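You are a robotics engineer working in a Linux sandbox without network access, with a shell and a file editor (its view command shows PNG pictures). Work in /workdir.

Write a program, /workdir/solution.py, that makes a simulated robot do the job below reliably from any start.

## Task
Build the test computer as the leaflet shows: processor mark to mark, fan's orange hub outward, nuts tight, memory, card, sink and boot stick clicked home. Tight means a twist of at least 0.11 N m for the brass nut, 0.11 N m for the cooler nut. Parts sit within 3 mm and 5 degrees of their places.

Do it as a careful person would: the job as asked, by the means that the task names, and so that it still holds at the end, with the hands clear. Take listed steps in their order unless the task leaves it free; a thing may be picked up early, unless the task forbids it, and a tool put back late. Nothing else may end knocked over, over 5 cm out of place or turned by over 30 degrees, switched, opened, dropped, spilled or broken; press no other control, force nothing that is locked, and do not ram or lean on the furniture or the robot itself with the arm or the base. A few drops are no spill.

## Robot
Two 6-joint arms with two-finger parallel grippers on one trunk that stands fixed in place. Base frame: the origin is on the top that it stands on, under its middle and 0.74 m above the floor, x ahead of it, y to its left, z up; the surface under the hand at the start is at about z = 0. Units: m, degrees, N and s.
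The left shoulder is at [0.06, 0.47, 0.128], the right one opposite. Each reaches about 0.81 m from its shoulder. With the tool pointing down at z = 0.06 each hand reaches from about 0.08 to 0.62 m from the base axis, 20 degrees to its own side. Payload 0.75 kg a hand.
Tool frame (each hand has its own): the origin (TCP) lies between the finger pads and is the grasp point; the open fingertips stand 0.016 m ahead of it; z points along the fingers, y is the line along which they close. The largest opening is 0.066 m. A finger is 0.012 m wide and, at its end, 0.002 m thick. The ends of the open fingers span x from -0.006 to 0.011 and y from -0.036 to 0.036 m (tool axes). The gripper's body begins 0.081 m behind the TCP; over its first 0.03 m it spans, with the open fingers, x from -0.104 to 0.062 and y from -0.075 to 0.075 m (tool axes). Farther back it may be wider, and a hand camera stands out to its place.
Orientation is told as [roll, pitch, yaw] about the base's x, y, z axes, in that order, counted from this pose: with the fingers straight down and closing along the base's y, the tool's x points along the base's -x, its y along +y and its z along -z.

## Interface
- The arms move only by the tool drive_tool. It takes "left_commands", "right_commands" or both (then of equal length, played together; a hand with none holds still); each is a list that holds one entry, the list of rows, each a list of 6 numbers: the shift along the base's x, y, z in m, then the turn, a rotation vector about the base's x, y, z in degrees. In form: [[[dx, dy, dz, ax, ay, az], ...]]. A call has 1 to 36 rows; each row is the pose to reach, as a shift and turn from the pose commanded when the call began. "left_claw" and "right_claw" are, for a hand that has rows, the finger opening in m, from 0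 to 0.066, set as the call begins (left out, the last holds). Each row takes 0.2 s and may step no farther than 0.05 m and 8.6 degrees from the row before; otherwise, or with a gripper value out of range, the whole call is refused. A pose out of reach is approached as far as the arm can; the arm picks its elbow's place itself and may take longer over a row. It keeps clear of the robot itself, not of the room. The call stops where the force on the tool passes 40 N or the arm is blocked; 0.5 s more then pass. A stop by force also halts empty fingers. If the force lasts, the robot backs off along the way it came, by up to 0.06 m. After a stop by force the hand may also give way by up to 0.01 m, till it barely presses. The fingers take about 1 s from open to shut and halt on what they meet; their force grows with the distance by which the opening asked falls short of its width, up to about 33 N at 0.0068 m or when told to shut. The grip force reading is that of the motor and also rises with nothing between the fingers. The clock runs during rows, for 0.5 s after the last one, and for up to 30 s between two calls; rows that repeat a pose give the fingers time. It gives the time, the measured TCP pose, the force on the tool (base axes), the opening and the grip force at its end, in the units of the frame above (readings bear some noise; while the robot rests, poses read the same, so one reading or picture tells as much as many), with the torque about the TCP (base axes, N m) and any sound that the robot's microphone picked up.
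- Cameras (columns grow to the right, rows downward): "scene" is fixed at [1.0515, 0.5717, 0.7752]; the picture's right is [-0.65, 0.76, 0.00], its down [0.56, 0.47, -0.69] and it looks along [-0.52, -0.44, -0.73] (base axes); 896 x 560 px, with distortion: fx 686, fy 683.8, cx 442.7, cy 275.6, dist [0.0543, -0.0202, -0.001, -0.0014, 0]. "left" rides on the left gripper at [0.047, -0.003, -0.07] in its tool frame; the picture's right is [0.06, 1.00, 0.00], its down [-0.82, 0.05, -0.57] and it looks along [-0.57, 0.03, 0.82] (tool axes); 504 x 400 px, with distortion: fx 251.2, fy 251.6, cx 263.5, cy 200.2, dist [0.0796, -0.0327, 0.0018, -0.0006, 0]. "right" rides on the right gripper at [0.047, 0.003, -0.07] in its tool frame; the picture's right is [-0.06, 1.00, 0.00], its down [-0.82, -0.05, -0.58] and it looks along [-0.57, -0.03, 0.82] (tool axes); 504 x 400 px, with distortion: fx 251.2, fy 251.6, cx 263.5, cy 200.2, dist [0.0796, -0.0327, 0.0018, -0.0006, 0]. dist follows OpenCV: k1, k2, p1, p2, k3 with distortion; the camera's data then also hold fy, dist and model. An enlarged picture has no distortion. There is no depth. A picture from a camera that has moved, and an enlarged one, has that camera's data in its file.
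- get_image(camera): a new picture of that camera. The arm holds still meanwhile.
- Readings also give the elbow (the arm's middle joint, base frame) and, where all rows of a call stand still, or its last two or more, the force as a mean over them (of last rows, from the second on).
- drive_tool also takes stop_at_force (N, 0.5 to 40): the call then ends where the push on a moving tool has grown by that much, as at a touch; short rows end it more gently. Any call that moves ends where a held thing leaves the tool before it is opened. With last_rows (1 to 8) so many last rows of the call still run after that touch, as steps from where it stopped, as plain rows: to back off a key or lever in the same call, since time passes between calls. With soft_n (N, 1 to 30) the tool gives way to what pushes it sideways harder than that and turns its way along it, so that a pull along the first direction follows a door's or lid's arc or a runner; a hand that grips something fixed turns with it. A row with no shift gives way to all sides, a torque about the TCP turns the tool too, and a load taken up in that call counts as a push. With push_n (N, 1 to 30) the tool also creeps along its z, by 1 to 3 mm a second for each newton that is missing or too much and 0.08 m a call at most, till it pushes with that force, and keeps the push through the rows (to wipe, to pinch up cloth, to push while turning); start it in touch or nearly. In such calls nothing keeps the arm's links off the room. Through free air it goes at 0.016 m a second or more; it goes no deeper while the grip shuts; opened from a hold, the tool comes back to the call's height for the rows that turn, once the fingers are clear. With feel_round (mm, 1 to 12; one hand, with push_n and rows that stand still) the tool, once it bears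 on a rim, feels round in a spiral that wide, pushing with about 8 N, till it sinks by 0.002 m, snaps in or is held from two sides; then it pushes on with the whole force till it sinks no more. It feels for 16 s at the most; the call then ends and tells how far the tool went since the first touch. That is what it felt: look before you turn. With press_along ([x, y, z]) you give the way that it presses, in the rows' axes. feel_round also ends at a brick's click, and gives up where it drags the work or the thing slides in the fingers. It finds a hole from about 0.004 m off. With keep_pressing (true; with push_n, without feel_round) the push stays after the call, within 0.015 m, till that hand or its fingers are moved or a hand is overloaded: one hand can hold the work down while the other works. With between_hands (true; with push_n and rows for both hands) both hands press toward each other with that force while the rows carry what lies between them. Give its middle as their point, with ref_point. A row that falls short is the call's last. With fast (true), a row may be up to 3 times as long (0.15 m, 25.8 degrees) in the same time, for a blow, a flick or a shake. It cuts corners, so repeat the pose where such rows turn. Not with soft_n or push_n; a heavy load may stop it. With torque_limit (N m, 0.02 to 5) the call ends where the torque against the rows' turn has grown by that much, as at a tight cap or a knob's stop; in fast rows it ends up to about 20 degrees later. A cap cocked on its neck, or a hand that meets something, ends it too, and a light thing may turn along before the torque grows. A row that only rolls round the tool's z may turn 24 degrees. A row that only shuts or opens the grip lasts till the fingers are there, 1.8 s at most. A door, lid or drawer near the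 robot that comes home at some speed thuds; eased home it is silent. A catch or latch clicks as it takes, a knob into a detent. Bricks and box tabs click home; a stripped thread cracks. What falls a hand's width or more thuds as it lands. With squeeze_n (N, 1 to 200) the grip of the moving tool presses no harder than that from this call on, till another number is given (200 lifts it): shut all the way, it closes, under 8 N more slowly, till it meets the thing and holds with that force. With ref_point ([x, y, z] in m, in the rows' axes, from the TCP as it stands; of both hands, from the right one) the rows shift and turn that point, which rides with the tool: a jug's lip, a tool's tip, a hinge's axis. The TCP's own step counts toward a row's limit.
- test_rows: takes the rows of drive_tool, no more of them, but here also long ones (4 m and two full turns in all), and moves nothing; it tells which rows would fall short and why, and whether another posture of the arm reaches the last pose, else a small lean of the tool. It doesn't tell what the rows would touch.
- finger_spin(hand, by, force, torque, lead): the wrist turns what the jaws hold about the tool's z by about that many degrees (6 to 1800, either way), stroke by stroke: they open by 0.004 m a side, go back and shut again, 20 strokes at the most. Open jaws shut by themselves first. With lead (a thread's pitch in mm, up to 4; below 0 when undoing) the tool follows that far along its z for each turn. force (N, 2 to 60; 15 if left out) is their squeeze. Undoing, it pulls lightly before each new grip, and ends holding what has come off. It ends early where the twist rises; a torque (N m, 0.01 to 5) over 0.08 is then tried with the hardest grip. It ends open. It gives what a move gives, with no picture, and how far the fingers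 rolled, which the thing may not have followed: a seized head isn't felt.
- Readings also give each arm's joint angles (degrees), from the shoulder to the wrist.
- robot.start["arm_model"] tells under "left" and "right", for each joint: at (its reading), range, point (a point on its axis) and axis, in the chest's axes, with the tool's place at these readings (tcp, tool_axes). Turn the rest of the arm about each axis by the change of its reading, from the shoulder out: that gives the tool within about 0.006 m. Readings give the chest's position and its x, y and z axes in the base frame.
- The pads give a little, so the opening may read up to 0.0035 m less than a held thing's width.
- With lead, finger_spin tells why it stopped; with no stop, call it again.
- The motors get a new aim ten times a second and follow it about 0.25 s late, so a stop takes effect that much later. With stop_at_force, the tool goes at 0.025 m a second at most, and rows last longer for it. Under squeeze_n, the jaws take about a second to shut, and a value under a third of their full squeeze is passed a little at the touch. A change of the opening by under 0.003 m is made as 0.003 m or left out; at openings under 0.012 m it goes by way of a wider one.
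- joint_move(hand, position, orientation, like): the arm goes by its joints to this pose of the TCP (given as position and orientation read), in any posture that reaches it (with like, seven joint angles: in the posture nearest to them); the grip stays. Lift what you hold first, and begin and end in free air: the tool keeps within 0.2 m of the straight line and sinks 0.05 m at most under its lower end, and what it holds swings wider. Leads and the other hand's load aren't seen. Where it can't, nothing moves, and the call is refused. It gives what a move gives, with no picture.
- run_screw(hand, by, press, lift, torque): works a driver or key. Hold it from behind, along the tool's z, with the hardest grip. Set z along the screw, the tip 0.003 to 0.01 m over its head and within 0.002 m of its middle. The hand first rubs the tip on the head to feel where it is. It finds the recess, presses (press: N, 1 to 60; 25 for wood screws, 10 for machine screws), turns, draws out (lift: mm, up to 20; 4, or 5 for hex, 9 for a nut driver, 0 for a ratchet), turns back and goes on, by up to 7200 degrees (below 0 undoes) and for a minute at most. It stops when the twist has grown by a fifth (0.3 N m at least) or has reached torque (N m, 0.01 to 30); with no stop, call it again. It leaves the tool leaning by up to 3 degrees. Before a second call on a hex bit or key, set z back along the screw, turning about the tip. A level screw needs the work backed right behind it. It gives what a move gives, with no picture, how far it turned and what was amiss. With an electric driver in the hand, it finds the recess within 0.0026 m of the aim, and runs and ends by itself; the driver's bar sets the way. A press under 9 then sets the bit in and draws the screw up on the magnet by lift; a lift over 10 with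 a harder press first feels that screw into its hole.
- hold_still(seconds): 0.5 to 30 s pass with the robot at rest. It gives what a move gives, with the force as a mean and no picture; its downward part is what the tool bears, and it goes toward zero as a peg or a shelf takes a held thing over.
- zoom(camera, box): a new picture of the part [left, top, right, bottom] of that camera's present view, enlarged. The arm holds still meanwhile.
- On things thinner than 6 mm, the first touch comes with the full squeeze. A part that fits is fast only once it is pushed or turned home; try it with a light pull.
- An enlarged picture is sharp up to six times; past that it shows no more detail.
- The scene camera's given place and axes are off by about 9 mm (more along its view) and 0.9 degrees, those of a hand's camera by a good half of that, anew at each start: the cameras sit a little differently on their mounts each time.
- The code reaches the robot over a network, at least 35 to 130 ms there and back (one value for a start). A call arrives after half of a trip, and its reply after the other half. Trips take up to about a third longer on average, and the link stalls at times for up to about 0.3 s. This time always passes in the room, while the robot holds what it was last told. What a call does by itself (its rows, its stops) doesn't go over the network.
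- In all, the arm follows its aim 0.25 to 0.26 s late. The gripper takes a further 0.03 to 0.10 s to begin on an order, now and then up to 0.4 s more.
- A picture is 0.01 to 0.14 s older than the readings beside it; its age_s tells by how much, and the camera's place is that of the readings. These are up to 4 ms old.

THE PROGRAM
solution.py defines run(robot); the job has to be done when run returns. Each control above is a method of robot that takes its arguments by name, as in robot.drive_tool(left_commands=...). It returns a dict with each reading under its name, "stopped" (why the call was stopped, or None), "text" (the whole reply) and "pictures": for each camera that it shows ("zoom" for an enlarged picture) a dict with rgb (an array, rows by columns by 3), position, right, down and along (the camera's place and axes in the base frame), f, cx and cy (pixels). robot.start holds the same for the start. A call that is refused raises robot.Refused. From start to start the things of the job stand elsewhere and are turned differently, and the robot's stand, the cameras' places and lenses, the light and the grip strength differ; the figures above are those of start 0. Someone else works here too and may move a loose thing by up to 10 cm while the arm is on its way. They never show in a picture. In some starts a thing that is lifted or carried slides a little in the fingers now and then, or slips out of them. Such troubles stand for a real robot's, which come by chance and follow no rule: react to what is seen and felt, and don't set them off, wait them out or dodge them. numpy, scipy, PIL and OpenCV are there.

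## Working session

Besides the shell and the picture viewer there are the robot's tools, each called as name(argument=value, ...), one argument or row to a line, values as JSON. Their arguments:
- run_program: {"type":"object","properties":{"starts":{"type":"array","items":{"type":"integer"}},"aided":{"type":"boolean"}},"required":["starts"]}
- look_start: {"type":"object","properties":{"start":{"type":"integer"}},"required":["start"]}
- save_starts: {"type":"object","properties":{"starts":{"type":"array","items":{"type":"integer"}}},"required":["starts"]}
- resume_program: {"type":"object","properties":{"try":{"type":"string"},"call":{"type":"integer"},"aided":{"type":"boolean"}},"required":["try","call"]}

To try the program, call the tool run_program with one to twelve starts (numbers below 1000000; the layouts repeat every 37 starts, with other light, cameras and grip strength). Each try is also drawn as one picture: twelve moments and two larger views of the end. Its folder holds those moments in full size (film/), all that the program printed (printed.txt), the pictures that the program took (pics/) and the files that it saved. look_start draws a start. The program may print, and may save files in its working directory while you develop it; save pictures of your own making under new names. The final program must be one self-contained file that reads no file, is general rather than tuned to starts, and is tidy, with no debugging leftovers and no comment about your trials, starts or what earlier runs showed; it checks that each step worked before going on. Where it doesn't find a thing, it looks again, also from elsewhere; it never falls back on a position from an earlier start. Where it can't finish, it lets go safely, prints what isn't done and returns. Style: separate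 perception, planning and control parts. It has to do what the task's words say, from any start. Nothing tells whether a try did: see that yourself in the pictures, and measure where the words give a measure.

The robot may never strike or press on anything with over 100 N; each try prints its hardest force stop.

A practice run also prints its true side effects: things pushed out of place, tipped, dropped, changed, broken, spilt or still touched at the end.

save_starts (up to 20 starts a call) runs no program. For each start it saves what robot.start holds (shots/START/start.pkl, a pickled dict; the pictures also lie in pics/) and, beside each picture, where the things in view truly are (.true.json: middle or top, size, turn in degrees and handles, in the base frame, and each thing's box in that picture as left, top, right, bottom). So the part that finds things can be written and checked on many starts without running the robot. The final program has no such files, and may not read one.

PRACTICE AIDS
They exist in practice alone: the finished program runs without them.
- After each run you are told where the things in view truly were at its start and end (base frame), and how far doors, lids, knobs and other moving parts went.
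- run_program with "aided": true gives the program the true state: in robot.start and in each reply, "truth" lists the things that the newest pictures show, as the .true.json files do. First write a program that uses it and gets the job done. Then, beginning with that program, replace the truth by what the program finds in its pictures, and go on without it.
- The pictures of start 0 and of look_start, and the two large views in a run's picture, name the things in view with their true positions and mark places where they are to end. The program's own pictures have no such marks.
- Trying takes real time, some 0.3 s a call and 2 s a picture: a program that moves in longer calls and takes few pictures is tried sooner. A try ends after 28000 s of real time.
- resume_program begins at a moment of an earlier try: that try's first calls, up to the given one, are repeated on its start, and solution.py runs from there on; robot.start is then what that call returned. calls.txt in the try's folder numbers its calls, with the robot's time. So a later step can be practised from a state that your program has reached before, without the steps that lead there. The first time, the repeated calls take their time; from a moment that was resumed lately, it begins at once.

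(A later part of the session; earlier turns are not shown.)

```bash
cd /workdir && cat src/g_planning.py
```

```text
# ======================================================================================
# Planning: which hand takes a part how, and by which way the arm goes
# ======================================================================================

USABLE_STRETCH = 0.597
TAKING, LEAVING = 3 * MM, 2.5 * MM
BOARD_SPOTS = ((-54, 25, 0), (-54, -5, 0), (-54, 55, 0), (-54, 80, 0), (60, 12, 0), (-10, -66, 0), (-15, 60, 0))
PEDESTALS = ((5, 101.8, 31), (-12, 101.8, 31), (22, 101.8, 31))
PLATE_SPOTS = ((-25, 125, 12), (-70, 135, 12), (-20, 105, 12))


class Trouble(Exception):
    """A step didn't work out."""


def posture_cost(arm, tools):
    """How awkward tool poses are for an arm; infinite where it can't take them."""
    joints, stretch = arm.joints_for(tools)
    cost = 0.09 / np.maximum(FULL_STRETCH + 0.005 - stretch, 0.001) + 0.5 * (joints[..., 3] / (90 * DEG)) ** 2
    cost += (np.maximum(38 * DEG - joints[..., 4], 0) / (12 * DEG)) ** 2 + 0.3 * (joints[..., 5] / (150 * DEG)) ** 4
    return np.where((stretch < USABLE_STRETCH) & ((joints > JOINT_LOW) & (joints < JOINT_HIGH)).all(axis=-1), cost, np.inf)


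def lean_cost(tools):
    """Hands and cameras that look straight down work best."""
    sight = 0.82 * tools[..., 2, 2] - 0.57 * tools[..., 2, 0]
    lean, slant = (np.arccos(np.clip(-cosine, -1, 1)) for cosine in (tools[..., 2, 2], sight))
    return (lean / (30 * DEG)) ** 2 + 0.5 * (slant / (60 * DEG)) ** 2


def closeness_cost(bodies, obstacles, least, ample):
    free = gap(skin(bodies), obstacles, ample)
    if free < least - min(least, 2 * MM) - 0.2 * MM:
        return np.inf
    return 2 * ((ample - free) / (ample - least)) ** 2 + 2 * max(least - free, 0) / MM


def hand_cost(tool, opening, obstacles):
    """How cramped a hand is among obstacles; infinite where it touches one."""
    bodies = hand_bodies(tool, opening)
    cost = closeness_cost(bodies[2:], obstacles, 2 * MM, 12 * MM)
    return cost if cost == np.inf else cost + 0.5 * closeness_cost(bodies[:2], obstacles, 0.3 * MM, 2.5 * MM)


@dataclass
class Stance:
    """An arm with a grasp on a part that stands at a place."""
    arm: Arm
    grasp: np.ndarray
    width: float
    place: np.ndarray
    cost: float

    @property
    def tool(self):
        return self.place @ self.grasp


def pivot_cost(kind, places, tools):
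    """How hard a part's weight tries to swing it about the line between the pads."""
    lever = places[..., :3, :3] @ kind.middle + places[..., :3, 3] - tools[..., :3, :3] @ PAD - tools[..., :3, 3]
    return (kind.weight * (np.cross(lever, Z) * tools[..., :3, 1]).sum(axis=-1) / 0.03) ** 2


class Access:
    """What each of some grasps costs one arm, at the best of some places of the part and through moves from there."""

    def __init__(self, arm, kind, grasps, places, moves, obstacles, margin):
        self.arm, self.kind, self.grasps, self.places = arm, kind, grasps, np.array(places)
        self.obstacles, self.margin, self.known = obstacles, margin, {}
        self.tools = np.array([[move(place) @ grasps.tools for move in moves] for place in places])
        self.rough = posture_cost(arm, self.tools).max(axis=1) + lean_cost(self.tools[:, 0])
        self.rough += pivot_cost(kind, self.places[:, None], self.tools[:, 0]) + grasps.costs / 2

    @property
    def least(self):
        return self.rough.min(axis=0)

    def only(self, place):
        result = copy(self)
        result.places, result.tools, result.rough = (each[[place]] for each in (self.places, self.tools, self.rough))
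        return result

    def crowding(self, place, index):
        tools = self.tools[place, :, index]
        key = fingerprint(tools[0])
            opening = opened(self.grasps.widths[index], self.margin)
            cost = 0.0 if self.grasps.free(index, self.kind.shape) else np.inf
            for tool in tools:
                cost = cost if cost == np.inf else max(cost, hand_cost(tool, opening, self.obstacles))
            if cost < np.inf:
                links = self.arm.links_at(self.arm.joints_for(tools[0])[0])
                cost += closeness_cost(list(zip(LINKS, links)), self.obstacles[1:], 10 * MM, 30 * MM)
            self.known[key] = cost

    def stance(self, index):
        best, cost = 0, np.inf
        for place in np.argsort(self.rough[:, index]):
            if self.rough[place, index] >= cost:
                break
            total = self.rough[place, index] + self.crowding(place, index)
            if total < cost:
                best, cost = place, total
        return Stance(self.arm, self.grasps.tools[index], self.grasps.widths[index], self.places[best], cost)


@dataclass
class Route:
    """A part's way to its seat: stances for taking and leaving it in turn. Hands may meet in the air."""
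    stances: list
    extra: float = 0.0
    in_air: bool = False

    @property
    def cost(self):
        return sum(stance.cost for stance in self.stances) + self.extra


NO_ROUTE = Route([], 60.0)


def cheaper(*routes):
    return min(routes, key=lambda route: route.cost)


def direct_route(take, leave, best):
    """One grasp that serves at both ends, if that beats the best route so far."""
    first = take.least
    bounds = first + leave.least
    for index in np.argsort(bounds):
        if bounds[index] >= best.cost * (0.92 if best.stances else 1):
            break
        end = leave.stance(index)
        if end.cost + first[index] < best.cost:
            best = cheaper(best, Route([take.stance(index), end]))
    return best


def set_down_route(take, drop, lift, leave, best, extra=3.0):
    """The part is set down at one of the places that drop and lift share, and taken anew."""
    second = (lift.rough + leave.least).min(axis=1)
    bounds = (take.least + drop.rough).min(axis=1) + second + extra
    for place in np.argsort(bounds)[:30]:
        if bounds[place] >= 0.85 * best.cost:
            break
        there = direct_route(take, drop.only(place), Route([], best.cost - second[place] - extra))
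        if there.stances:
            onward = direct_route(lift.only(place), leave, Route([], best.cost - there.cost - extra))
            if onward.stances:
                best = Route(there.stances + onward.stances, extra)
    return best


def backed(tool, distance):
    return tool @ shift(-Z * distance)


def clash_cost(shape, giving, taking):
    """How close two hands come to each other as one takes a part over and the other draws back."""
    cost = 0.0
    for backs in ((0, 0), (0, 0.018), (0.018, 0), (0, 0.04), (0.04, 0)):
        first, second = (hand_bodies(backed(stance.grasp, back), opened(stance.width, margin))
                         for stance, back, margin in zip((giving, taking), backs, (LEAVING, TAKING)))
        if gap(skin(first + second, 2), [(shape, at())], MM) < MM:
            return np.inf
        cost = max(cost, closeness_cost(first[2:], second, 7 * MM, 20 * MM) + closeness_cost(first[:2], second, 3 * MM, 10 * MM))
        if cost == np.inf:
            break
    return cost


def meeting(world, kind, giving, taking, obstacles):
    """Stances of the two hands at the best place in the air for passing a part."""
    across = unit(giving.grasp[:3, 2] - taking.grasp[:3, 2])
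    middle = (giving.grasp[:3, 3] + taking.grasp[:3, 3]) / 2
    ahead = -Y * giving.arm.side
    lined = Rotation.align_vectors([ahead], [across])[0].as_matrix()
    turns = [rot(Z * yaw * DEG) @ rot(X * tip * DEG) @ rot(ahead * roll * DEG) @ lined
             for yaw, tip, roll in product((-20, 0, 20), (-25, 0, 25), range(0, 360, 20))]
    spots = list(product((0.34, 0.42), (-0.08, 0, 0.08), (0.23, 0.29)))
    places = world.stand.pose @ np.array([shift(spot) @ pose(turn) @ shift(-middle) for spot in spots for turn in turns])
    costs = np.zeros((2, len(places)))
    for cost, stance in zip(costs, (giving, taking)):
        tools = places @ stance.grasp
        cost += np.maximum(posture_cost(stance.arm, tools), posture_cost(stance.arm, backed(tools, 0.05)))
        cost += 0.05 * lean_cost(tools) + pivot_cost(kind, places, tools)
    for index in np.argsort(costs.sum(axis=0))[:25]:
        if costs[:, index].sum() == np.inf:
            break
        pair = [Stance(stance.arm, stance.grasp, stance.width, places[index], cost)
                for stance, cost in zip((giving, taking), costs[:, index])]
        left, right = (stance.arm.bodies(stance.arm.joints_for(stance.tool)[0]) for stance in pair)
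        moving = skin(left + right + [(kind.shape, places[index])], 3)
        if min(gap(moving, obstacles, 0.03), gap(skin(left[-2:], 2), right, 0.03), gap(skin(right[-2:], 2), left, 0.03)) >= 0.03:
            return pair
    return None


def air_route(world, take, leave, best, extra=3.0):
    """The part passes from one hand to the other in the air."""
    def apart(point):
        ends = [access.grasps.tools[:, :3] @ np.r_[point, 1] for access in (take, leave)]
        return np.linalg.norm(ends[0][:, None] - ends[1][None], axis=2)

    palms = apart(-0.1 * Z)
    extras = np.where((palms > 0.1) & (apart(PAD) > 0.009), extra + (np.maximum(0.16 - palms, 0) / 0.03) ** 2, np.inf)
    bounds = take.least[:, None] + leave.least[None] + extras + 3
    giving, taking, effort = cache(take.stance), cache(leave.stance), 0
    for first, second in zip(*np.unravel_index(np.argsort(bounds, axis=None)[:20000], bounds.shape)):
        if bounds[first, second] >= best.cost - 0.5 or effort > (400 if best.stances else 1500):
            break
        route = Route([giving(first), taking(second)], extras[first, second], True)
        if route.cost + 3 < best.cost - 0.5:
            route.extra += clash_cost(take.kind.shape, *route.stances)
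            effort += 1
        if route.cost + 3 < best.cost - 0.5:
            pair = meeting(world, take.kind, *route.stances, leave.obstacles)
            effort += 15
            if pair:
                route.stances[1:1] = pair
                best = cheaper(best, route)
    return best


def parking_places(world, part, obstacles):
    """Free places on the board and on the frame's plate where a part may stand for a while."""
    bases = [world.frame.pose @ at(*spot) for spot in PLATE_SPOTS]
    if world.board.parent is world.frame:
        flat = part.shape.high[2] < 0.02
        bases += [world.board.pose @ at(*spot) for spot in BOARD_SPOTS + (PEDESTALS if flat else ())]
    if world.cooler.parent is world.board and part.kind.size < 0.015:
        bases.append(world.cooler.pose @ at(z=106.1))
    places = [base @ at(yaw=yaw) for base in bases for yaw in np.arange(0, 360 / len(part.kind.alike), 15)]
    points = part.shape.skin[::len(part.shape.skin) // 500 + 1]
    return [place for place in places if gap(carry(place, points) + 2.5 * MM * Z, obstacles, 2.4 * MM) >= 2.4 * MM]


def plan_route(world, part, seat):
    """The easiest way to bring a part from where it lies, or from the hand that has it, to its seat."""
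    kind, obstacles, holder = part.kind, world.bodies(world.family(part)), world.holder(part)
    places = [seat.pose @ turn for turn in kind.alike]
    moves = [raised(kind.let_go * MM), raised((kind.depth + 10) * MM)]
    lifting = [raised(0), raised(0.03)]
    leaves = {arm: Access(arm, kind, kind.grasps, places, moves, obstacles, LEAVING) for arm in world.arms.values()}
    if holder:
        held = Grasps(inverse(part.local)[None], np.array([holder.opening + MM]), np.zeros(1), {0: True})
        takes = {holder: Access(holder, kind, held, [part.pose], lifting[:1], [], 0)}
        takes[holder].rough[:] = 0
        best = direct_route(takes[holder], Access(holder, kind, held, places, moves, obstacles, LEAVING), NO_ROUTE)
    else:
        takes = {arm: Access(arm, kind, kind.grasps, [part.pose], lifting, obstacles, TAKING) for arm in leaves}
        best = NO_ROUTE
        for arm, take in takes.items():
            best = direct_route(take, leaves[arm], best)
    pairs = sorted(product(takes.values(), leaves.values()), key=lambda pair: pair[0].least.min() + pair[1].least.min())
    parking = cache(lambda: parking_places(world, part, obstacles) if kind.stands else [])
    for take, leave in pairs:
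        if take.least.min() + leave.least.min() + 7 < best.cost and parking():
            drop = Access(take.arm, kind, take.grasps, parking(), lifting[:1], obstacles, LEAVING)
            lift = Access(leave.arm, kind, leave.grasps, parking(), lifting[:1], obstacles, TAKING)
            best = set_down_route(take, drop, lift, leave, best)
        if take.arm is not leave.arm and take.least.min() + leave.least.min() + 9 < best.cost:
            best = air_route(world, take, leave, best, 6.0 if kind.stands else 3.0)
    if not best.stances:
        raise Trouble(f"no way to bring the {part.name} to its place")
    return best


def plan_stroke(world, nut, seat):
    """The best long clockwise stroke about a seated nut: the stance where it starts, and its angle."""
    step, count = 7.5, 48
    every, obstacles = nut.kind.grasps, world.bodies([nut])
    chosen = every.tools[:, 1, 1] > 0.999
    grasps = Grasps(every.tools[chosen], every.widths[chosen], every.costs[chosen])
    places = [seat.pose @ at(yaw=-step * index) for index in range(count)]
    runs = (np.arange(count)[:, None] + np.arange(25)) % count

    def best_run(costs, jumps):
        worst = np.maximum.accumulate(np.maximum(costs[runs[:, 1:]], costs[:, None]) + jumps[runs[:, :-1]], axis=1)
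        scores = worst + 330 / (step * np.arange(1, 25))
        first, length = np.unravel_index(scores.argmin(), scores.shape)
        return scores.min(), first, step * (length + 1) * DEG

    options = []
    for arm in world.arms.values():
        access = Access(arm, nut.kind, grasps, places, [raised(0)], obstacles, LEAVING)
        joints = arm.joints_for(access.tools[:, 0])[0]
        jumps = np.where(np.abs(np.roll(joints, -1, axis=0) - joints).max(axis=2) > 25 * DEG, np.inf, 0)
        options += [(best_run(access.rough[:, index], jumps[:, index])[0], access, index, jumps[:, index])
                    for index in range(len(grasps.tools))]
    best, angle = Stance(None, None, 0, None, np.inf), 0
    for bound, access, index, jumps in sorted(options, key=lambda option: option[0]):
        if bound >= best.cost:
            break
        costs = [cost + access.crowding(place, index) if cost < best.cost else np.inf
                 for place, cost in enumerate(access.rough[:, index])]
        score, first, length = best_run(np.array(costs), jumps)
        if score < best.cost:
            best, angle = Stance(access.arm, grasps.tools[index], grasps.widths[index], places[first], score), length
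    if best.arm is None:
        raise Trouble(f"no room to turn the {nut.name}")
    return best, angle


def best_stance(world, kind, grasps, place, moves, obstacles, margin):
    best = Stance(None, None, 0, None, np.inf)
    for arm in world.arms.values():
        access = Access(arm, kind, grasps, [place], moves, obstacles, margin)
        bounds = access.least
        for index in np.argsort(bounds):
            if bounds[index] >= best.cost:
                break
            best = min(best, access.stance(index), key=lambda stance: stance.cost)
    if best.arm is None:
        raise Trouble("no room for the hand")
    return best


def hand_axes(leans):
    """Orientations of a hand that closes along a level line."""
    return [rot(Z * yaw * DEG) @ rot(Y * lean * DEG) @ DOWN for yaw, lean in product(range(0, 360, 15), leans)]


def plan_press(world, part):
    """The stance in which the tips of the shut fingers touch the top of a seated part."""
    crown = np.r_[np.array(part.kind.crown) * MM, 0]
    crown[2] = part.shape.top_near(crown[:2])
    tools = [pose(axes, crown - (TIP @ axes.T)[(TIP @ axes[2]).argmin()]) for axes in hand_axes(np.arange(-45, 46, 10))]
    grasps = Grasps(np.array(tools), np.zeros(len(tools)), np.zeros(len(tools)), dict.fromkeys(range(len(tools)), True))
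    return best_stance(world, replace(part.kind, weight=0), grasps, part.pose, [raised(-2 * MM), raised(0.02)],
                       world.bodies([part]), 0)


def plan_drag(world):
    """How to pull the frame a little nearer to the middle between the arms: a stance and the move, or None."""
    x, y = carry(inverse(world.stand.pose), world.frame.pose[:3, 3])[:2]
    wanted = np.array([np.clip(0.41 - x, -0.035, 0), np.clip(-0.01 - y, -0.019, 0.019), 0])
    if wanted[0] > -0.02:
        return None
    standoff = max(np.array(STANDOFFS) * MM, key=lambda spot: unit(spot - [0.005, 0.01]) @ wanted[:2])
    tools = [pose(axes, np.r_[standoff, 0.0205] - axes @ PAD) for axes in hand_axes(np.arange(-30, 31, 10))]
    grasps = Grasps(np.array(tools), np.full(len(tools), 8.5 * MM), np.zeros(len(tools)),
                    dict.fromkeys(range(len(tools)), True))
    moves = [raised(0), lambda place: shift(wanted) @ place]
    obstacles = world.bodies([world.frame]) + [(Shape(world.frame.shape.solids[1:3]), world.frame.pose)]
    return best_stance(world, replace(BRASS_NUT, weight=0), grasps, world.frame.pose, moves, obstacles, 2 * TAKING), wanted


def raised(height):
    return lambda place: shift(Z * height) @ place


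def line(arm, start, end, step=15 * MM):
    """Joint angles along a straight line of the tool, without its start."""
    move, turn = difference(start, end)
    count = int(max(np.linalg.norm(move) / step, np.linalg.norm(turn) / (5 * DEG))) + 1
    tools = np.array([between(start, end, (index + 1) / count) for index in range(count)])
    return list(np.clip(arm.joints_for(tools)[0], JOINT_LOW - 4 * DEG, JOINT_HIGH + 4 * DEG))


def stride(start, end):
    """A length for the way between two sets of joint angles, in which turns of the tool count too."""
    move, turn = difference(posture(start).tool, posture(end).tool)
    return max(np.linalg.norm(move), 0.32 * np.linalg.norm(turn), 0.2 * np.abs(end - start).max())


def paced(waypoints, longest, shortest):
    """Points along a path in joint space, closer together near its ends, with their distance from the nearer end."""
    fine = [waypoints[0]]
    for start, end in zip(waypoints, waypoints[1:]):
        count = int(np.abs(end - start).max() / (8 * DEG)) + 1
        fine += [start + (end - start) * (index + 1) / count for index in range(count)]
    marks = np.cumsum([0] + [stride(start, end) + 1e-9 for start, end in zip(fine, fine[1:])])
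    spots = [0.0]
    while spots[-1] < marks[-1]:
        spots.append(spots[-1] + min(longest, shortest + 0.6 * spots[-1], shortest + 0.4 * (marks[-1] - spots[-1])))
    spots = np.array(spots[1:]) * marks[-1] / spots[-1]
    return np.array([np.interp(spots, marks, column) for column in np.transpose(fine)]).T, np.minimum(spots, marks[-1] - spots)


class Router:
    """Finds a way for one arm and its load past the things and the other arm."""
    MARGIN = 14 * MM

    def __init__(self, world, arm, opening):
        load = world.family(arm.tool)
        self.arm = arm
        self.obstacles = world.bodies(load) + world.other(arm).bodies()
        carried = [(thing.shape, inverse(arm.tool.pose) @ thing.pose) for thing in load]
        self.points = np.concatenate([skin(hand_bodies(at(), opening), 3)] + [
            carry(place, shape.skin[::len(shape.skin) // 700 + 1]) for shape, place in carried])

    def room(self, joints):
        *links, tool = self.arm.links_at(joints)
        return min(gap(carry(tool, self.points), self.obstacles, self.MARGIN),
                   gap(skin(zip(LINKS, links), 4), self.obstacles[1:], self.MARGIN))

    def shortfall(self, waypoints, least, enough):
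        """By how much the path comes too close to something; near its ends it may be as close as they are."""
        worst = 0.0
        for joints, distance in zip(*paced(waypoints, 22 * MM, 8 * MM)):
            worst = max(worst, min(self.MARGIN - MM, least - 1.5 * MM + 0.08 * distance) - self.room(joints))
            if worst > enough:
                break
        return worst

    def ways(self, start, end):
        arm = self.arm
        first, last = arm.links_at(start)[2], arm.links_at(end)[2]
        yield [start, end]
        for height in (0.09, 0.14, 0.19, 0.25, 0.32, 0.39):
            up, over = (shift(Z * max(height - tool[2, 3], 0)) @ tool for tool in (first, last))
            rise, fall = line(arm, first, up, 0.03), line(arm, over, last, 0.03)[:-1] + [end]
            top = line(arm, over, over)
            yield [start] + rise + top + fall
            if height > 0.2:
                middle = np.r_[(start[0] + end[0]) / 2, arm.joints_for(rest_pose(arm, 0.45, height))[0][1:]]
                yield [start] + rise + [middle] + top + fall

    def way(self, start, end):
        """The first of some ever higher ways that is free, or else the least cramped, and its shortfall."""
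        least = min(self.room(start), self.room(end))
        best, worst = None, np.inf
        for waypoints in self.ways(start, end):
            shortfall = self.shortfall(waypoints, least, worst if worst < np.inf else 0.02)
            if shortfall < worst:
                best, worst = waypoints, shortfall
            if worst == 0:
                break
        return best, worst


def rest_pose(arm, reach=0.22, height=0.27):
    """The hand in front of its shoulder, out of the other's way and out of the scene camera's sight lines."""
    return arm.shoulder.pose @ pose(rot(Y * -12 * DEG) @ DOWN, [reach, 0.03 * arm.side, height - SHOULDER[2]])


def lookout(world, arm, point, distance, bearing=None):
    """A tool pose from which the arm's camera sees a point past the fingers, if need be from a given side; or None."""
    sight = unit(arm.camera.local[:3, :3] @ [0, -0.33, 1])
    tools, costs = [], []
    for heading, slant, roll in product(np.arange(-180, 180, 30), (0, 20, 40), np.arange(-180, 180, 30)):
        along = rot(Z * heading * DEG) @ rot(Y * -slant * DEG) @ -Z
        turn = np.cross(sight, along)
        axes = rot(along * roll * DEG) @ rot(unit(turn) * np.arccos(sight @ along))
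        tools.append(pose(axes, point - distance * along - axes @ arm.camera.local[:3, 3]))
        costs.append((slant / 40) ** 2 if bearing is None else 12 * np.sum((along - bearing) ** 2))
    tools = np.array(tools)
    costs = np.array(costs) + posture_cost(arm, tools) + 0.3 * lean_cost(tools)
    costs += np.abs(arm.joints_for(tools)[0] - arm.joints).max(axis=1) / (120 * DEG)
    router = Router(world, arm, WIDEST)
    for index in np.argsort(costs)[:40]:
        if costs[index] < np.inf and router.room(arm.joints_for(tools[index])[0]) >= router.MARGIN:
            return tools[index]
    return None
```

```bash
cd /workdir && cat dev/src.py && cat src/c_vision.py
```

```text
import glob,os,sys,time,pickle,json
for f in sorted(glob.glob('/workdir/src/*.py')): exec(compile(open(f).read(),f,'exec'))
from lib import load_pic, save
np.set_printoptions(precision=2,suppress=True,linewidth=190)
def start(n): return pickle.load(open(f'/workdir/shots/{n}/start.pkl','rb'))
def tile(ims,cols):
    h=max(i.shape[0] for i in ims); w=max(i.shape[1] for i in ims); rows=-(-len(ims)//cols)
    out=np.zeros((h*rows,w*cols,3),np.uint8)
    for k,i in enumerate(ims): out[k//cols*h:k//cols*h+i.shape[0],k%cols*w:k%cols*w+i.shape[1]]=i
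    return out
def draw(v,bodies,others=[],col=(255,0,255),im=None,spacing=5):
    im=v.rgb.copy() if im is None else im
    o=outline(v,bodies,others,spacing,limit=20000)
    for p in v.project(o.points)[0]: cv2.circle(im,(int(round(p[0]*16)),int(round(p[1]*16))),8,col,-1,cv2.LINE_AA,4)
    return im
def wire(v,bodies,col=(0,255,0),im=None):
    im=v.rgb.copy() if im is None else im
    for sh,T in bodies:
        for s in sh.solids:
            p,d=v.project(carry(T,s.corners*MM))
            if d.min()>.01: cv2.polylines(im,[cv2.convexHull((p*16).astype(np.int32))],True,col,1,cv2.LINE_AA,4)
    return im
NOTED=[]; EYES=[None]; OUT=[sys.stdout]; REC=[None]
def log(*a): print(*([f'[{REC[0].n} {REC[0].t:.0f}]'] if REC[0] else []),*[np.round(x,2) if isinstance(x,(float,np.floating)) else x for x in a],file=OUT[0],flush=True)
def note(kind,*a):
    """dev log: writes a line and, for fits, keeps an overlay"""
    if kind in('measure','fingers'):
        v,root,things,F,seen=a; cam=getattr(v.camera,'label','?'); k=len(NOTED); NOTED.append(1)
        log(f'   #{k} {cam} {getattr(root,"name","fingers")}: {"ok" if seen else "NO"} s={F.support:.2f} n={F.count} z={F.surprise:.1f}',np.round(F.step[:3]/MM,1),np.round(F.step[3:]/DEG,1))
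        if things and REC[0]:
            keep=v.pose; v.pose=inverse(F.change)@keep
            im=draw(v,[t.body for t in things],[(s,inverse(F.change)@T) for s,T in EYES[0].occluders(v,things)],spacing=6); v.pose=keep
            cv2.imwrite(f'ov/{k:03d}.jpg',im[...,::-1],[1,85])
    else: log(kind,*a)
class Rec:
    def __init__(s,robot):
        s.r=robot; s.start=robot.start; s.Refused=robot.Refused; s.n=0; s.t=robot.start['t']; REC[0]=s; OUT[0]=open('log.txt','w'); os.makedirs('ov',exist_ok=True)
        s.f=open('log.pkl','wb'); pickle.dump(('start',{},robot.start),s.f); s.snap=None
    def __getattr__(s,n):
        def f(**k):
            S=s.snap() if s.snap and n=='zoom' else None
            r=getattr(s.r,n)(**k); s.n+=1; s.t=r.get('t',s.t); rr=dict(r); rr['pictures']={c:{**p,'rgb':cv2.imencode('.jpg',p['rgb'],[1,95])[1]} for c,p in (r.get('pictures') or {}).items()}; rr['snap']=S
            pickle.dump((n,k,rr),s.f); s.f.flush()
            if r.get('stopped'): log('   STOPPED',r['stopped'])
            extra=[l for l in r['text'].split('\n') if not l.startswith(('t:','left_','right_','chest','left joints','right joints'))]
            if extra and n not in('zoom','get_image'): log('   TEXT',' | '.join(extra)[:300])
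            return r
        return f
def loadlog(run,decode=True):
    L=[]
    with open(f'/workdir/runs/{run}/log.pkl','rb') as f:
        try:
            while 1: L.append(pickle.load(f))
        except EOFError: pass
    if len(L)==1: L=L[0]
    for n,k,r in L[1:]:
        for p in r['pictures'].values():
            if decode: p['rgb']=cv2.imdecode(p['rgb'],1)
    return L
def ovs(run,ks,cols=3,name='ov'):
    ims=[cv2.imread(f'/workdir/runs/{run}/ov/{k:03d}.jpg')[...,::-1] for k in ks]
    ims=[np.ascontiguousarray(i[:,130:-130] if i.shape[1]>600 else cv2.resize(i,(636,500),interpolation=cv2.INTER_CUBIC)) for i in ims]
    for i,k in zip(ims,ks): cv2.putText(i,str(k),(5,20),0,.7,(255,255,0),2)
    save(tile(ims,cols),name)
def label(w,eyes):
    w.scene.label='scene'; EYES[0]=eyes
    for h,a in w.arms.items(): a.camera.label=h
def dump(w,hands,name='state.pkl'):
    """picklable snapshot of the estimate"""
    idx={id(n):i for i,n in enumerate(w.estimate.nodes)}
    S=dict(cov=w.estimate.covariance.copy(),nodes=[{k:(idx.get(id(v)) if k=='parent' else v) for k,v in vars(n).items() if k in('parent','local','joints','offsets','known','moved')} for n in w.estimate.nodes],
           hands={x.name:{k:v for k,v in vars(x).items() if k in('learnt','unsure','load','held_width','command','exact')} for x in hands.values()},open={h:a.opening for h,a in w.arms.items()})
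    if name: pickle.dump(S,open(name,'wb'))
    return pickle.loads(pickle.dumps(S))
def restore(w,hands,S):
    w.estimate.covariance=S['cov'].copy()
    for n,d in zip(w.estimate.nodes,S['nodes']):
        for k,v in d.items(): setattr(n,k,(None if v is None else w.estimate.nodes[v]) if k=='parent' else v)
        if 'joints' in d: n.place(n.joints)
    for x in hands.values(): vars(x).update(S['hands'][x.name])
    for h,a in w.arms.items(): a.opening=S['open'][h]

def from_truth(w,n):
    """dev only: put scattered parts where the saved truth has them"""
    T=json.load(open(f'/workdir/shots/{n%37}/pics/000_scene.true.json'))['things']; F=next(t for t in T if t['name']=='test frame')
    lay=inverse(at(F['centre'][0]*1e3,F['centre'][1]*1e3,0,F['yaw']-90))
    for nm,parts in(('cooler fan',[w.fan]),('tower cooler',[w.cooler]),('chipset sink',[w.sink]),('brass nut',w.brass_nuts),('cooler nut',w.cooler_nuts)):
        for t,p in zip([t for t in T if t['name']==nm],parts):
            P=lay@at(t['centre'][0]*1e3,t['centre'][1]*1e3,t['foot_top_z'][0]*1e3,0 if 'nut' in nm else t['yaw']-90)
            if np.linalg.norm(P[:2,3]-p.local[:2,3])>.008 and nm!='tower cooler' or np.linalg.norm(P[:2,3]-p.local[:2,3])>.02: p.local=P; p.moved=True; w.estimate.loosen(p,spread((1.5,1.5,.3),(.3,.3,1)))
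def begin(robot):
    """dev: wrap the robot, locate and calibrate"""
    robot=Rec(robot); n=int(os.getcwd().split('start')[-1])
    J=Job(robot); w,eyes,K=J.world,J.eyes,J.skills; label(w,eyes); robot.snap=lambda:dump(w,K.hands,None)
    P=robot.start['pictures']; from_truth(w,n)
    eyes.measure(View(P['scene'],w.scene),w.table,eyes.fixtures(),effort=4)
    for h,a in w.arms.items(): eyes.measure_fingers(View(P[h],a.camera),a,2)
    for a,x in K.hands.items(): x.travel(rest_pose(a))
    for ys in ((-480,-150),(150,520)):
        v=eyes.view('scene',box((-290,200),ys,(0,60),None).corners*MM); eyes.measure(v,w.table,eyes.fixtures())
    for a,x in K.hands.items():
        for p,d in (((30,320,0),.3),((60,200,0),.22)):
            x.travel(lookout(w,a,np.array(p)*[1,a.side,1]*MM,d)); v=eyes.view(a.name); eyes.measure_fingers(v,a); eyes.measure(v,w.table,eyes.fixtures(),effort=3)
        x.travel(rest_pose(a))
    return robot,n,J
def dd(a,b): return np.round(np.r_[difference(a,b)]/np.repeat([MM,DEG],3),1)
# ======================================================================================
# Perception: pictures, drawings of the models, and fitting one to the other
# ======================================================================================

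NEAR = 0.012


class View:
    """A picture without distortion and the camera that took it."""

    def __init__(self, picture, camera=None):
        self.f, self.centre = picture["f"], np.array([picture["cx"], picture["cy"]], float)
        self.rgb = np.asarray(picture["rgb"])
        if "dist" in picture:
            lens = np.array([[self.f, 0, self.centre[0]], [0, picture["fy"], self.centre[1]], [0, 0, 1]])
            self.f *= 1.04
            plain = np.array([[self.f, 0, self.centre[0]], [0, self.f, self.centre[1]], [0, 0, 1]])
            maps = cv2.initUndistortRectifyMap(lens, np.array(picture["dist"], float), None, plain,
                                               self.rgb.shape[1::-1], cv2.CV_32FC1)
            self.rgb = cv2.remap(self.rgb, *maps, cv2.INTER_CUBIC, borderMode=cv2.BORDER_REPLICATE)
        self.size = np.array(self.rgb.shape[1::-1])
        self.camera, self.pose = camera, camera_pose(picture) if camera is None else camera.pose
        self._tones, self._gradients = {}, {}

    def project(self, points):
        local = carry(inverse(self.pose), points)
        depth = local[..., 2]
        return local[..., :2] / np.maximum(depth, 1e-4)[..., None] * self.f + self.centre, depth

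    def slopes(self, pixels):
        return (pixels - self.centre) / self.f

    def rays(self, pixels):
        slopes = self.slopes(np.asarray(pixels, float))
        return np.concatenate([slopes, np.ones_like(slopes[..., :1])], axis=-1) @ self.pose[:3, :3].T

    def on_level(self, pixels, height):
        rays = self.rays(pixels)
        return self.pose[:3, 3] + rays * (height - self.pose[2, 3]) / rays[..., 2:]

    def inside(self, pixels, margin=0):
        return ((pixels >= margin) & (pixels <= self.size - 1 - margin)).all(axis=-1)

    def tones(self, blur):
        if blur not in self._tones:
            self._tones[blur] = cv2.GaussianBlur(tone(self.rgb), (0, 0), blur)
        return self._tones[blur]

    def gradients(self, blur):
        """The steps in tone across and down the picture, on the scale of the blur."""
        if blur not in self._gradients:
            self._gradients[blur] = [cv2.Sobel(self.tones(blur), cv2.CV_32F, *order, scale=2.5 * blur / 8)
                                     for order in ((1, 0), (0, 1))]
        return self._gradients[blur]


def camera_pose(picture):
    left, _, right = np.linalg.svd(np.array([picture["right"], picture["down"], picture["along"]], float).T)
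    return pose(left @ right, picture["position"])


def tone(rgb):
    """Colours on a scale on which a change of light is nearly a constant offset."""
    return np.log(np.asarray(rgb, np.float32) + 25)


def sample(image, pixels):
    pixels = pixels.astype(np.float32)
    return cv2.remap(image, pixels[..., 0], pixels[..., 1], cv2.INTER_LINEAR, borderMode=cv2.BORDER_REPLICATE)


@dataclass
class Hits:
    depth: np.ndarray
    body: np.ndarray
    normal: np.ndarray
    colour: np.ndarray

    def shaded(self):
        return self.colour * (0.72 + 0.28 * self.normal[:, 2:])


def cast(view, pixels, bodies):
    """What the rays through these pixels meet first among bodies, a list of (shape, pose)."""
    count = len(pixels)
    hits = Hits(np.full(count, np.inf), np.full(count, -1), np.zeros((count, 3)), np.zeros((count, 3)))
    rays = view.rays(pixels)
    for index, (shape, place) in enumerate(bodies):
        corners, depth = view.project(carry(place, shape.bounds))
        low, high = corners.min(axis=1), corners.max(axis=1)
        ahead = depth.max(axis=1) > NEAR
        cut = depth.min(axis=1) < 1e-3
        low[cut], high[cut] = -1e6, 1e6
        solids = np.flatnonzero(ahead & (high >= 0).all(axis=1) & (low <= view.size).all(axis=1))
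        if not len(solids):
            continue
        low, high = low[solids], high[solids]
        near = np.flatnonzero(((pixels >= low.min(axis=0)) & (pixels <= high.max(axis=0))).all(axis=1))
        u, v = pixels[near, :1], pixels[near, 1:]
        ray, solid = np.nonzero((u >= low[:, 0]) & (u <= high[:, 0]) & (v >= low[:, 1]) & (v <= high[:, 1]))
        if not len(ray):
            continue
        ray, solid = near[ray], solids[solid]
        counts = shape.plane_count[solid]
        pair, rank = ranges(counts)
        plane = shape.first_plane[solid][pair] + rank
        normals = shape.planes[:, :3] @ place[:3, :3].T
        outside = shape.planes[:, :3] @ carry(inverse(place), view.pose[:3, 3]) + shape.planes[:, 3]
        slope = np.einsum("ij,ij->i", normals[plane], rays[ray[pair]]) + 1e-12
        reach = -outside[plane] / slope
        starts = np.cumsum(counts) - counts
        entering = np.where(slope < 0, reach, -np.inf)
        enter = np.maximum.reduceat(entering, starts)
        leave = np.minimum.reduceat(np.where(slope < 0, np.inf, reach), starts)
        face = np.maximum.reduceat(np.where(entering == enter[pair], plane, 0), starts)
        met = np.flatnonzero((enter < leave) & (enter > NEAR) & (enter < hits.depth[ray]))
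        met = met[np.argsort(-enter[met], kind="stable")]
        hits.depth[ray[met]] = enter[met]
        hits.body[ray[met]] = index
        hits.normal[ray[met]] = normals[face[met]]
        hits.colour[ray[met]] = shape.colours[solid[met]]
    return hits


@dataclass
class Outline:
    """Points on the visible edges of some bodies, and the step in colour expected across each."""
    points: np.ndarray
    tangents: np.ndarray
    steps: np.ndarray


def image_normals(view, points, tangents):
    pixels, depth = view.project(points)
    along = unit(view.project(points + 1e-4 * tangents)[0] - pixels)
    return pixels, along[:, ::-1] * [1, -1], depth


def outline(view, bodies, others, spacing, gap=1.5, limit=900):
    """Edge points of bodies, about spacing pixels apart, that neither they nor others hide."""
    eye = view.pose[:3, 3]
    found = []
    for index, (shape, place) in enumerate(bodies):
        ends = carry(place, shape.edge_ends)
        normals = shape.edge_normals @ place[:3, :3].T
        facing = np.einsum("ijk,ik->ij", normals, eye - ends[:, 0]) > 0
        sharp = (normals[:, 0] * normals[:, 1]).sum(axis=1) < 0.85
        pixels, depth = view.project(ends)
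        wanted = np.where(sharp, facing.any(axis=1), facing[:, 0] != facing[:, 1]) & (depth.max(axis=1) > NEAR)
        wanted &= (depth.min(axis=1) < NEAR) | ((pixels.max(axis=1) > 0) & (pixels.min(axis=1) < view.size)).all(axis=1)
        span = ends[:, 1] - ends[:, 0]
        sight = unit(ends.mean(axis=1) - eye)
        length = np.linalg.norm(np.cross(span, sight), axis=1) * view.f / np.maximum(depth.mean(axis=1), 0.06)
        scatter = (np.arange(len(length)) * 0.618) % 1
        counts = np.where(wanted & (length > 0.5), np.floor(length / spacing + scatter), 0).astype(int)
        edge, rank = ranges(counts)
        points = ends[edge, 0] + span[edge] * ((rank + 0.5) / counts[edge])[:, None]
        found.append((points, unit(span[edge]), np.full(len(edge), index)))
    points, tangents, body = (np.concatenate(column) for column in zip(*found))
    pixels, normals, depth = image_normals(view, points, tangents)
    keep = np.flatnonzero(view.inside(pixels, 4) & (depth > NEAR))
    if len(keep) > 2 * limit:
        keep = keep[np.linspace(0, len(keep) - 1, 2 * limit).astype(int)]
    count = len(keep)
    sides = np.concatenate([pixels[keep] - gap * normals[keep], pixels[keep] + gap * normals[keep]])
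    hits = cast(view, sides, bodies + others)
    met = np.isfinite(hits.depth)
    spots = eye + view.rays(sides) * np.where(met, hits.depth, 0)[:, None]
    own = np.tile(points[keep], (2, 1))
    on_face = met & (np.abs(((spots - own) * hits.normal).sum(axis=1)) < 0.15 * MM)
    on_face &= (np.linalg.norm(spots - own, axis=1) < 12 * gap * np.tile(depth[keep], 2) / view.f)
    on_face &= hits.body == np.tile(body[keep], 2)
    hidden = ~on_face & (hits.depth < np.tile(depth[keep], 2) - 0.5 * MM - 4 * gap * np.tile(depth[keep], 2) / view.f)
    first, second = slice(0, count), slice(count, None)
    colours = tone(hits.shaded())
    steps = np.where((met[first] & met[second])[:, None], colours[second] - colours[first], 0)
    flat = ((hits.normal[first] * hits.normal[second]).sum(axis=1) > 0.9) & (np.abs(steps).max(axis=1) < 0.03)
    flat &= np.abs(((spots[first] - spots[second]) * hits.normal[first]).sum(axis=1)) < 2 * MM
    good = (on_face[first] | on_face[second]) & ~hidden[first] & ~hidden[second] & ~flat
    return Outline(points[keep[good]], tangents[keep[good]], steps[good])


def edge_strength(changes, steps):
    """How well changes of tone (..., points, offsets, 3) suit the steps that the model expects."""
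    size = np.linalg.norm(changes, axis=-1)
    expected = np.linalg.norm(steps, axis=-1)[:, None]
    agreement = np.einsum("...ijk,ik->...ij", changes, unit(steps)) / (size + 1e-6)
    certainty = np.clip((expected - 0.35) / 0.7, 0, 1)
    return size * (1 - certainty + certainty * np.clip(0.4 + agreement, 0, 1))


def nearby_edges(view, pixels, normals, steps, reach, blur):
    """Edges along each normal within reach: their offsets and strengths (zero where there is none)."""
    offsets = np.arange(-reach - 2, reach + 3) * max(1.0, blur * 0.75)
    line = pixels[:, None] + offsets[None, :, None] * normals[:, None]
    side = 1.5 * blur * normals[:, None, ::-1] * [1, -1]
    image = view.tones(blur)
    profile = sample(image, line) + sample(image, line + side) + sample(image, line - side)
    strength = edge_strength((profile[:, 2:] - profile[:, :-2]) / 3, steps)
    before, middle, after = strength[:, :-2], strength[:, 1:-1], strength[:, 2:]
    peak = (middle > before) & (middle >= after)
    fraction = np.where(peak, 0.5 * (before - after) / np.minimum(before - 2 * middle + after, -1e-9), 0)
    return offsets[2:-2] + fraction * (offsets[1] - offsets[0]), np.where(peak, middle, 0)


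def motion_rows(view, points, normals, centre):
    """Pixels that each point moves along its normal for a shift and a turn about centre."""
    pixels, depth = view.project(points)
    pull = np.c_[normals, -(normals * view.slopes(pixels)).sum(axis=1)] * (view.f / depth)[:, None]
    pull = pull @ view.pose[:3, :3].T
    return np.c_[pull, np.cross(points - centre, pull)]


def spread(shifts, turns):
    """Covariance of a pose from standard deviations in millimetres and degrees."""
    return np.diag(np.r_[np.broadcast_to(shifts, 3) * MM, np.broadcast_to(turns, 3) * DEG] ** 2) + 1e-14 * np.eye(6)


def motion(step, centre):
    return shift(step[:3]) @ turn_about(step[3:], centre)


def tracer(view, bodies, others):
    """A function that draws the outline of bodies after a change of their pose."""
    return lambda change, spacing, limit: outline(view, [(shape, change @ place) for shape, place in bodies],
                                                  others, spacing, limit=limit)


def finger_tracer(view, tool, opening):
    """The same for the edges along which the dark fingers stand out in their own camera's picture."""
    shares = np.linspace(0.04, 0.96, 24)[:, None, None]
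    ends = np.concatenate([FINGER_EDGES * [1, side, 1] + Y * side * opening / 2 for side in (1, -1)])
    inner = np.repeat([[0.002, side * (opening / 2 + 0.005), -0.005] for side in (1, -1)], len(FINGER_EDGES), axis=0)

    def trace(change, spacing, limit):
        place = change @ tool
        points = carry(place, ends[:, 0] + shares * (ends[:, 1] - ends[:, 0])).reshape(-1, 3)
        tangents = np.tile(unit(ends[:, 1] - ends[:, 0]) @ place[:3, :3].T, (len(shares), 1))
        pixels, normals, depth = image_normals(view, points, tangents)
        inward = ((view.project(carry(place, np.tile(inner, (len(shares), 1))))[0] - pixels) * normals).sum(axis=1)
        seen = view.inside(pixels, 6) & (depth > NEAR)
        return Outline(points[seen], tangents[seen], -np.sign(inward[seen, None]) * np.ones(3))
    return trace


@dataclass
class Fit:
    """A rigid correction about a centre, how sure it is, and how well the pictures bear it out."""
    step: np.ndarray
    centre: np.ndarray
    information: np.ndarray
    support: float
    count: int
    surprise: float

    @property
    def change(self):
        return motion(self.step, self.centre)


def edge_scores(view, edges, steps, centre, blur):
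    """For each trial step: the summed strength of the picture's edges under the moved outline."""
    turns = Rotation.from_rotvec(steps[:, 3:]).as_matrix()
    to_camera = view.pose[:3, :3].T
    origin = (centre + steps[:, :3] - view.pose[:3, 3]) @ to_camera.T
    local = (to_camera @ turns).astype(np.float32) @ (edges.points - centre).T.astype(np.float32)
    local += origin[:, :, None]
    scale = view.f / np.maximum(local[:, 2], NEAR)
    u, v = local[:, 0] * scale + np.float32(view.centre[0]), local[:, 1] * scale + np.float32(view.centre[1])
    normals = image_normals(view, edges.points, edges.tangents)[1].astype(np.float32)
    across, down = (cv2.remap(image, u.astype(np.float32), v.astype(np.float32), cv2.INTER_LINEAR)
                    for image in view.gradients(blur))
    changes = across * normals[:, :1] + down * normals[:, 1:]
    lengthwise = np.abs(across * normals[:, 1:] - down * normals[:, :1]).sum(axis=2).T
    strength = np.maximum(edge_strength(changes.transpose(1, 0, 2), edges.steps.astype(np.float32)) - 0.3 * lengthwise, 0)
    return (strength / (strength + 0.25)).sum(axis=0)


def search(view, edges, centre, prior, random, tries=1200, keep=30):
    """The likeliest steps within the prior, found by narrowing a cloud of trial steps on ever sharper pictures."""
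    if len(edges.points) < 6:
        return np.zeros((1, 6))
    rows = motion_rows(view, edges.points, image_normals(view, edges.points, edges.tangents)[1], centre)
    root = np.linalg.cholesky(prior)
    sizes, axes = np.linalg.eigh((rows @ root).T @ (rows @ root) / len(rows))
    pixels, basis = np.sqrt(np.maximum(sizes, 1e-9)), root @ axes
    if pixels.max() < 1.0:
        return np.zeros((1, 6))
    blur = max(1.0, np.round(np.prod(np.sort(np.maximum(pixels, 1))[-3:]) ** (1 / 3) / 3))
    cloud = random.normal(size=(2 * tries, 6)) * np.where(pixels > blur / 2, 1.15, 0.3)
    cloud[0] = 0
    for _ in range(12):
        scores = edge_scores(view, edges, cloud @ basis.T, centre, blur) / len(rows)
        best = cloud[np.argsort(-(scores - 0.002 * (cloud ** 2).sum(axis=1)))]
        best = distinct(best[:8 * keep], pixels, 0.8 * blur)[:keep]
        if blur <= 1 and len(cloud) < tries:
            break
        jitter = np.minimum(0.6 * blur / pixels, 0.5)
        blur = max(1.0, np.floor(blur / 1.4))
        parents = best[(random.random(tries // 2) ** 2 * len(best)).astype(int)]
        cloud = np.concatenate([best, parents + random.normal(size=parents.shape) * jitter])
    return distinct(best, pixels, 4)[:3] @ basis.T


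def distinct(ranked, scales, distance):
    """The ranked points without those that lie close to a better one."""
    close = np.linalg.norm((ranked[:, None] - ranked[None]) * scales, axis=2) < distance
    kept = []
    for index in range(len(ranked)):
        if not close[index, kept].any():
            kept.append(index)
    return ranked[kept]


def polish(view, trace, centre, prior, step, reaches=(4, 3, 3, 2, 2)):
    """Least squares of the distances between the model's edges and the picture's, under the prior."""
    firmness = np.linalg.inv(prior)
    for stage, reach in enumerate(reaches):
        if stage in (0, 2):
            drawn = motion(step, centre)
            edges = trace(drawn, 3, 450)
            if len(edges.points) < 6:
                return Fit(np.zeros(6), centre, np.zeros((6, 6)), 0.0, 0, 0.0)
        change = motion(step, centre) @ inverse(drawn)
        points = carry(change, edges.points)
        pixels, normals, _ = image_normals(view, points, edges.tangents @ change[:3, :3].T)
        offsets, strength = nearby_edges(view, pixels, normals, edges.steps, int(reach) + 1, 0.8)
        strength = strength / (strength + 0.12) * (strength > 0.025)
        pick = np.arange(len(points)), (strength * np.exp(-2 * (offsets / reach) ** 2)).argmax(axis=1)
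        miss = offsets[pick]
        weight = strength[pick] / (1 + (miss / (0.25 * reach)) ** 2) ** 2 / (0.4 * reach) ** 2
        rows = motion_rows(view, points, normals, centre + step[:3])
        information = rows.T @ (rows * weight[:, None])
        step = step + np.linalg.solve(information + firmness, rows.T @ (weight * miss) - firmness @ step)
    support = (np.minimum(strength[pick] / 0.4, 1) * np.exp(-0.5 * (miss / 0.8) ** 2)).mean()
    return Fit(step, centre, information, support, len(points), np.sqrt(step @ firmness @ step))


def best_fit(fits):
    most = max(found.count for found in fits) + 1
    return max(fits, key=lambda found: found.support * (found.count / most) ** 0.3 - 0.004 * found.surprise ** 2)


def fit(view, trace, centre, prior, effort=1):
    """The rigid correction that makes a traced outline agree best with the view; more effort for wide priors."""
    random = np.random.default_rng(0)
    edges = trace(at(), 5, 260)
    steps = [step for _ in range(effort) for step in search(view, edges, centre, prior, random)]
    best = best_fit([polish(view, trace, centre, prior, step) for step in steps])
    if effort > 1:
        steps = search(view, trace(best.change, 5, 260), centre + best.step[:3], prior / 9, random)
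        best = best_fit([best] + [polish(view, trace, centre, prior, best.step + step) for step in steps])
    return best
```

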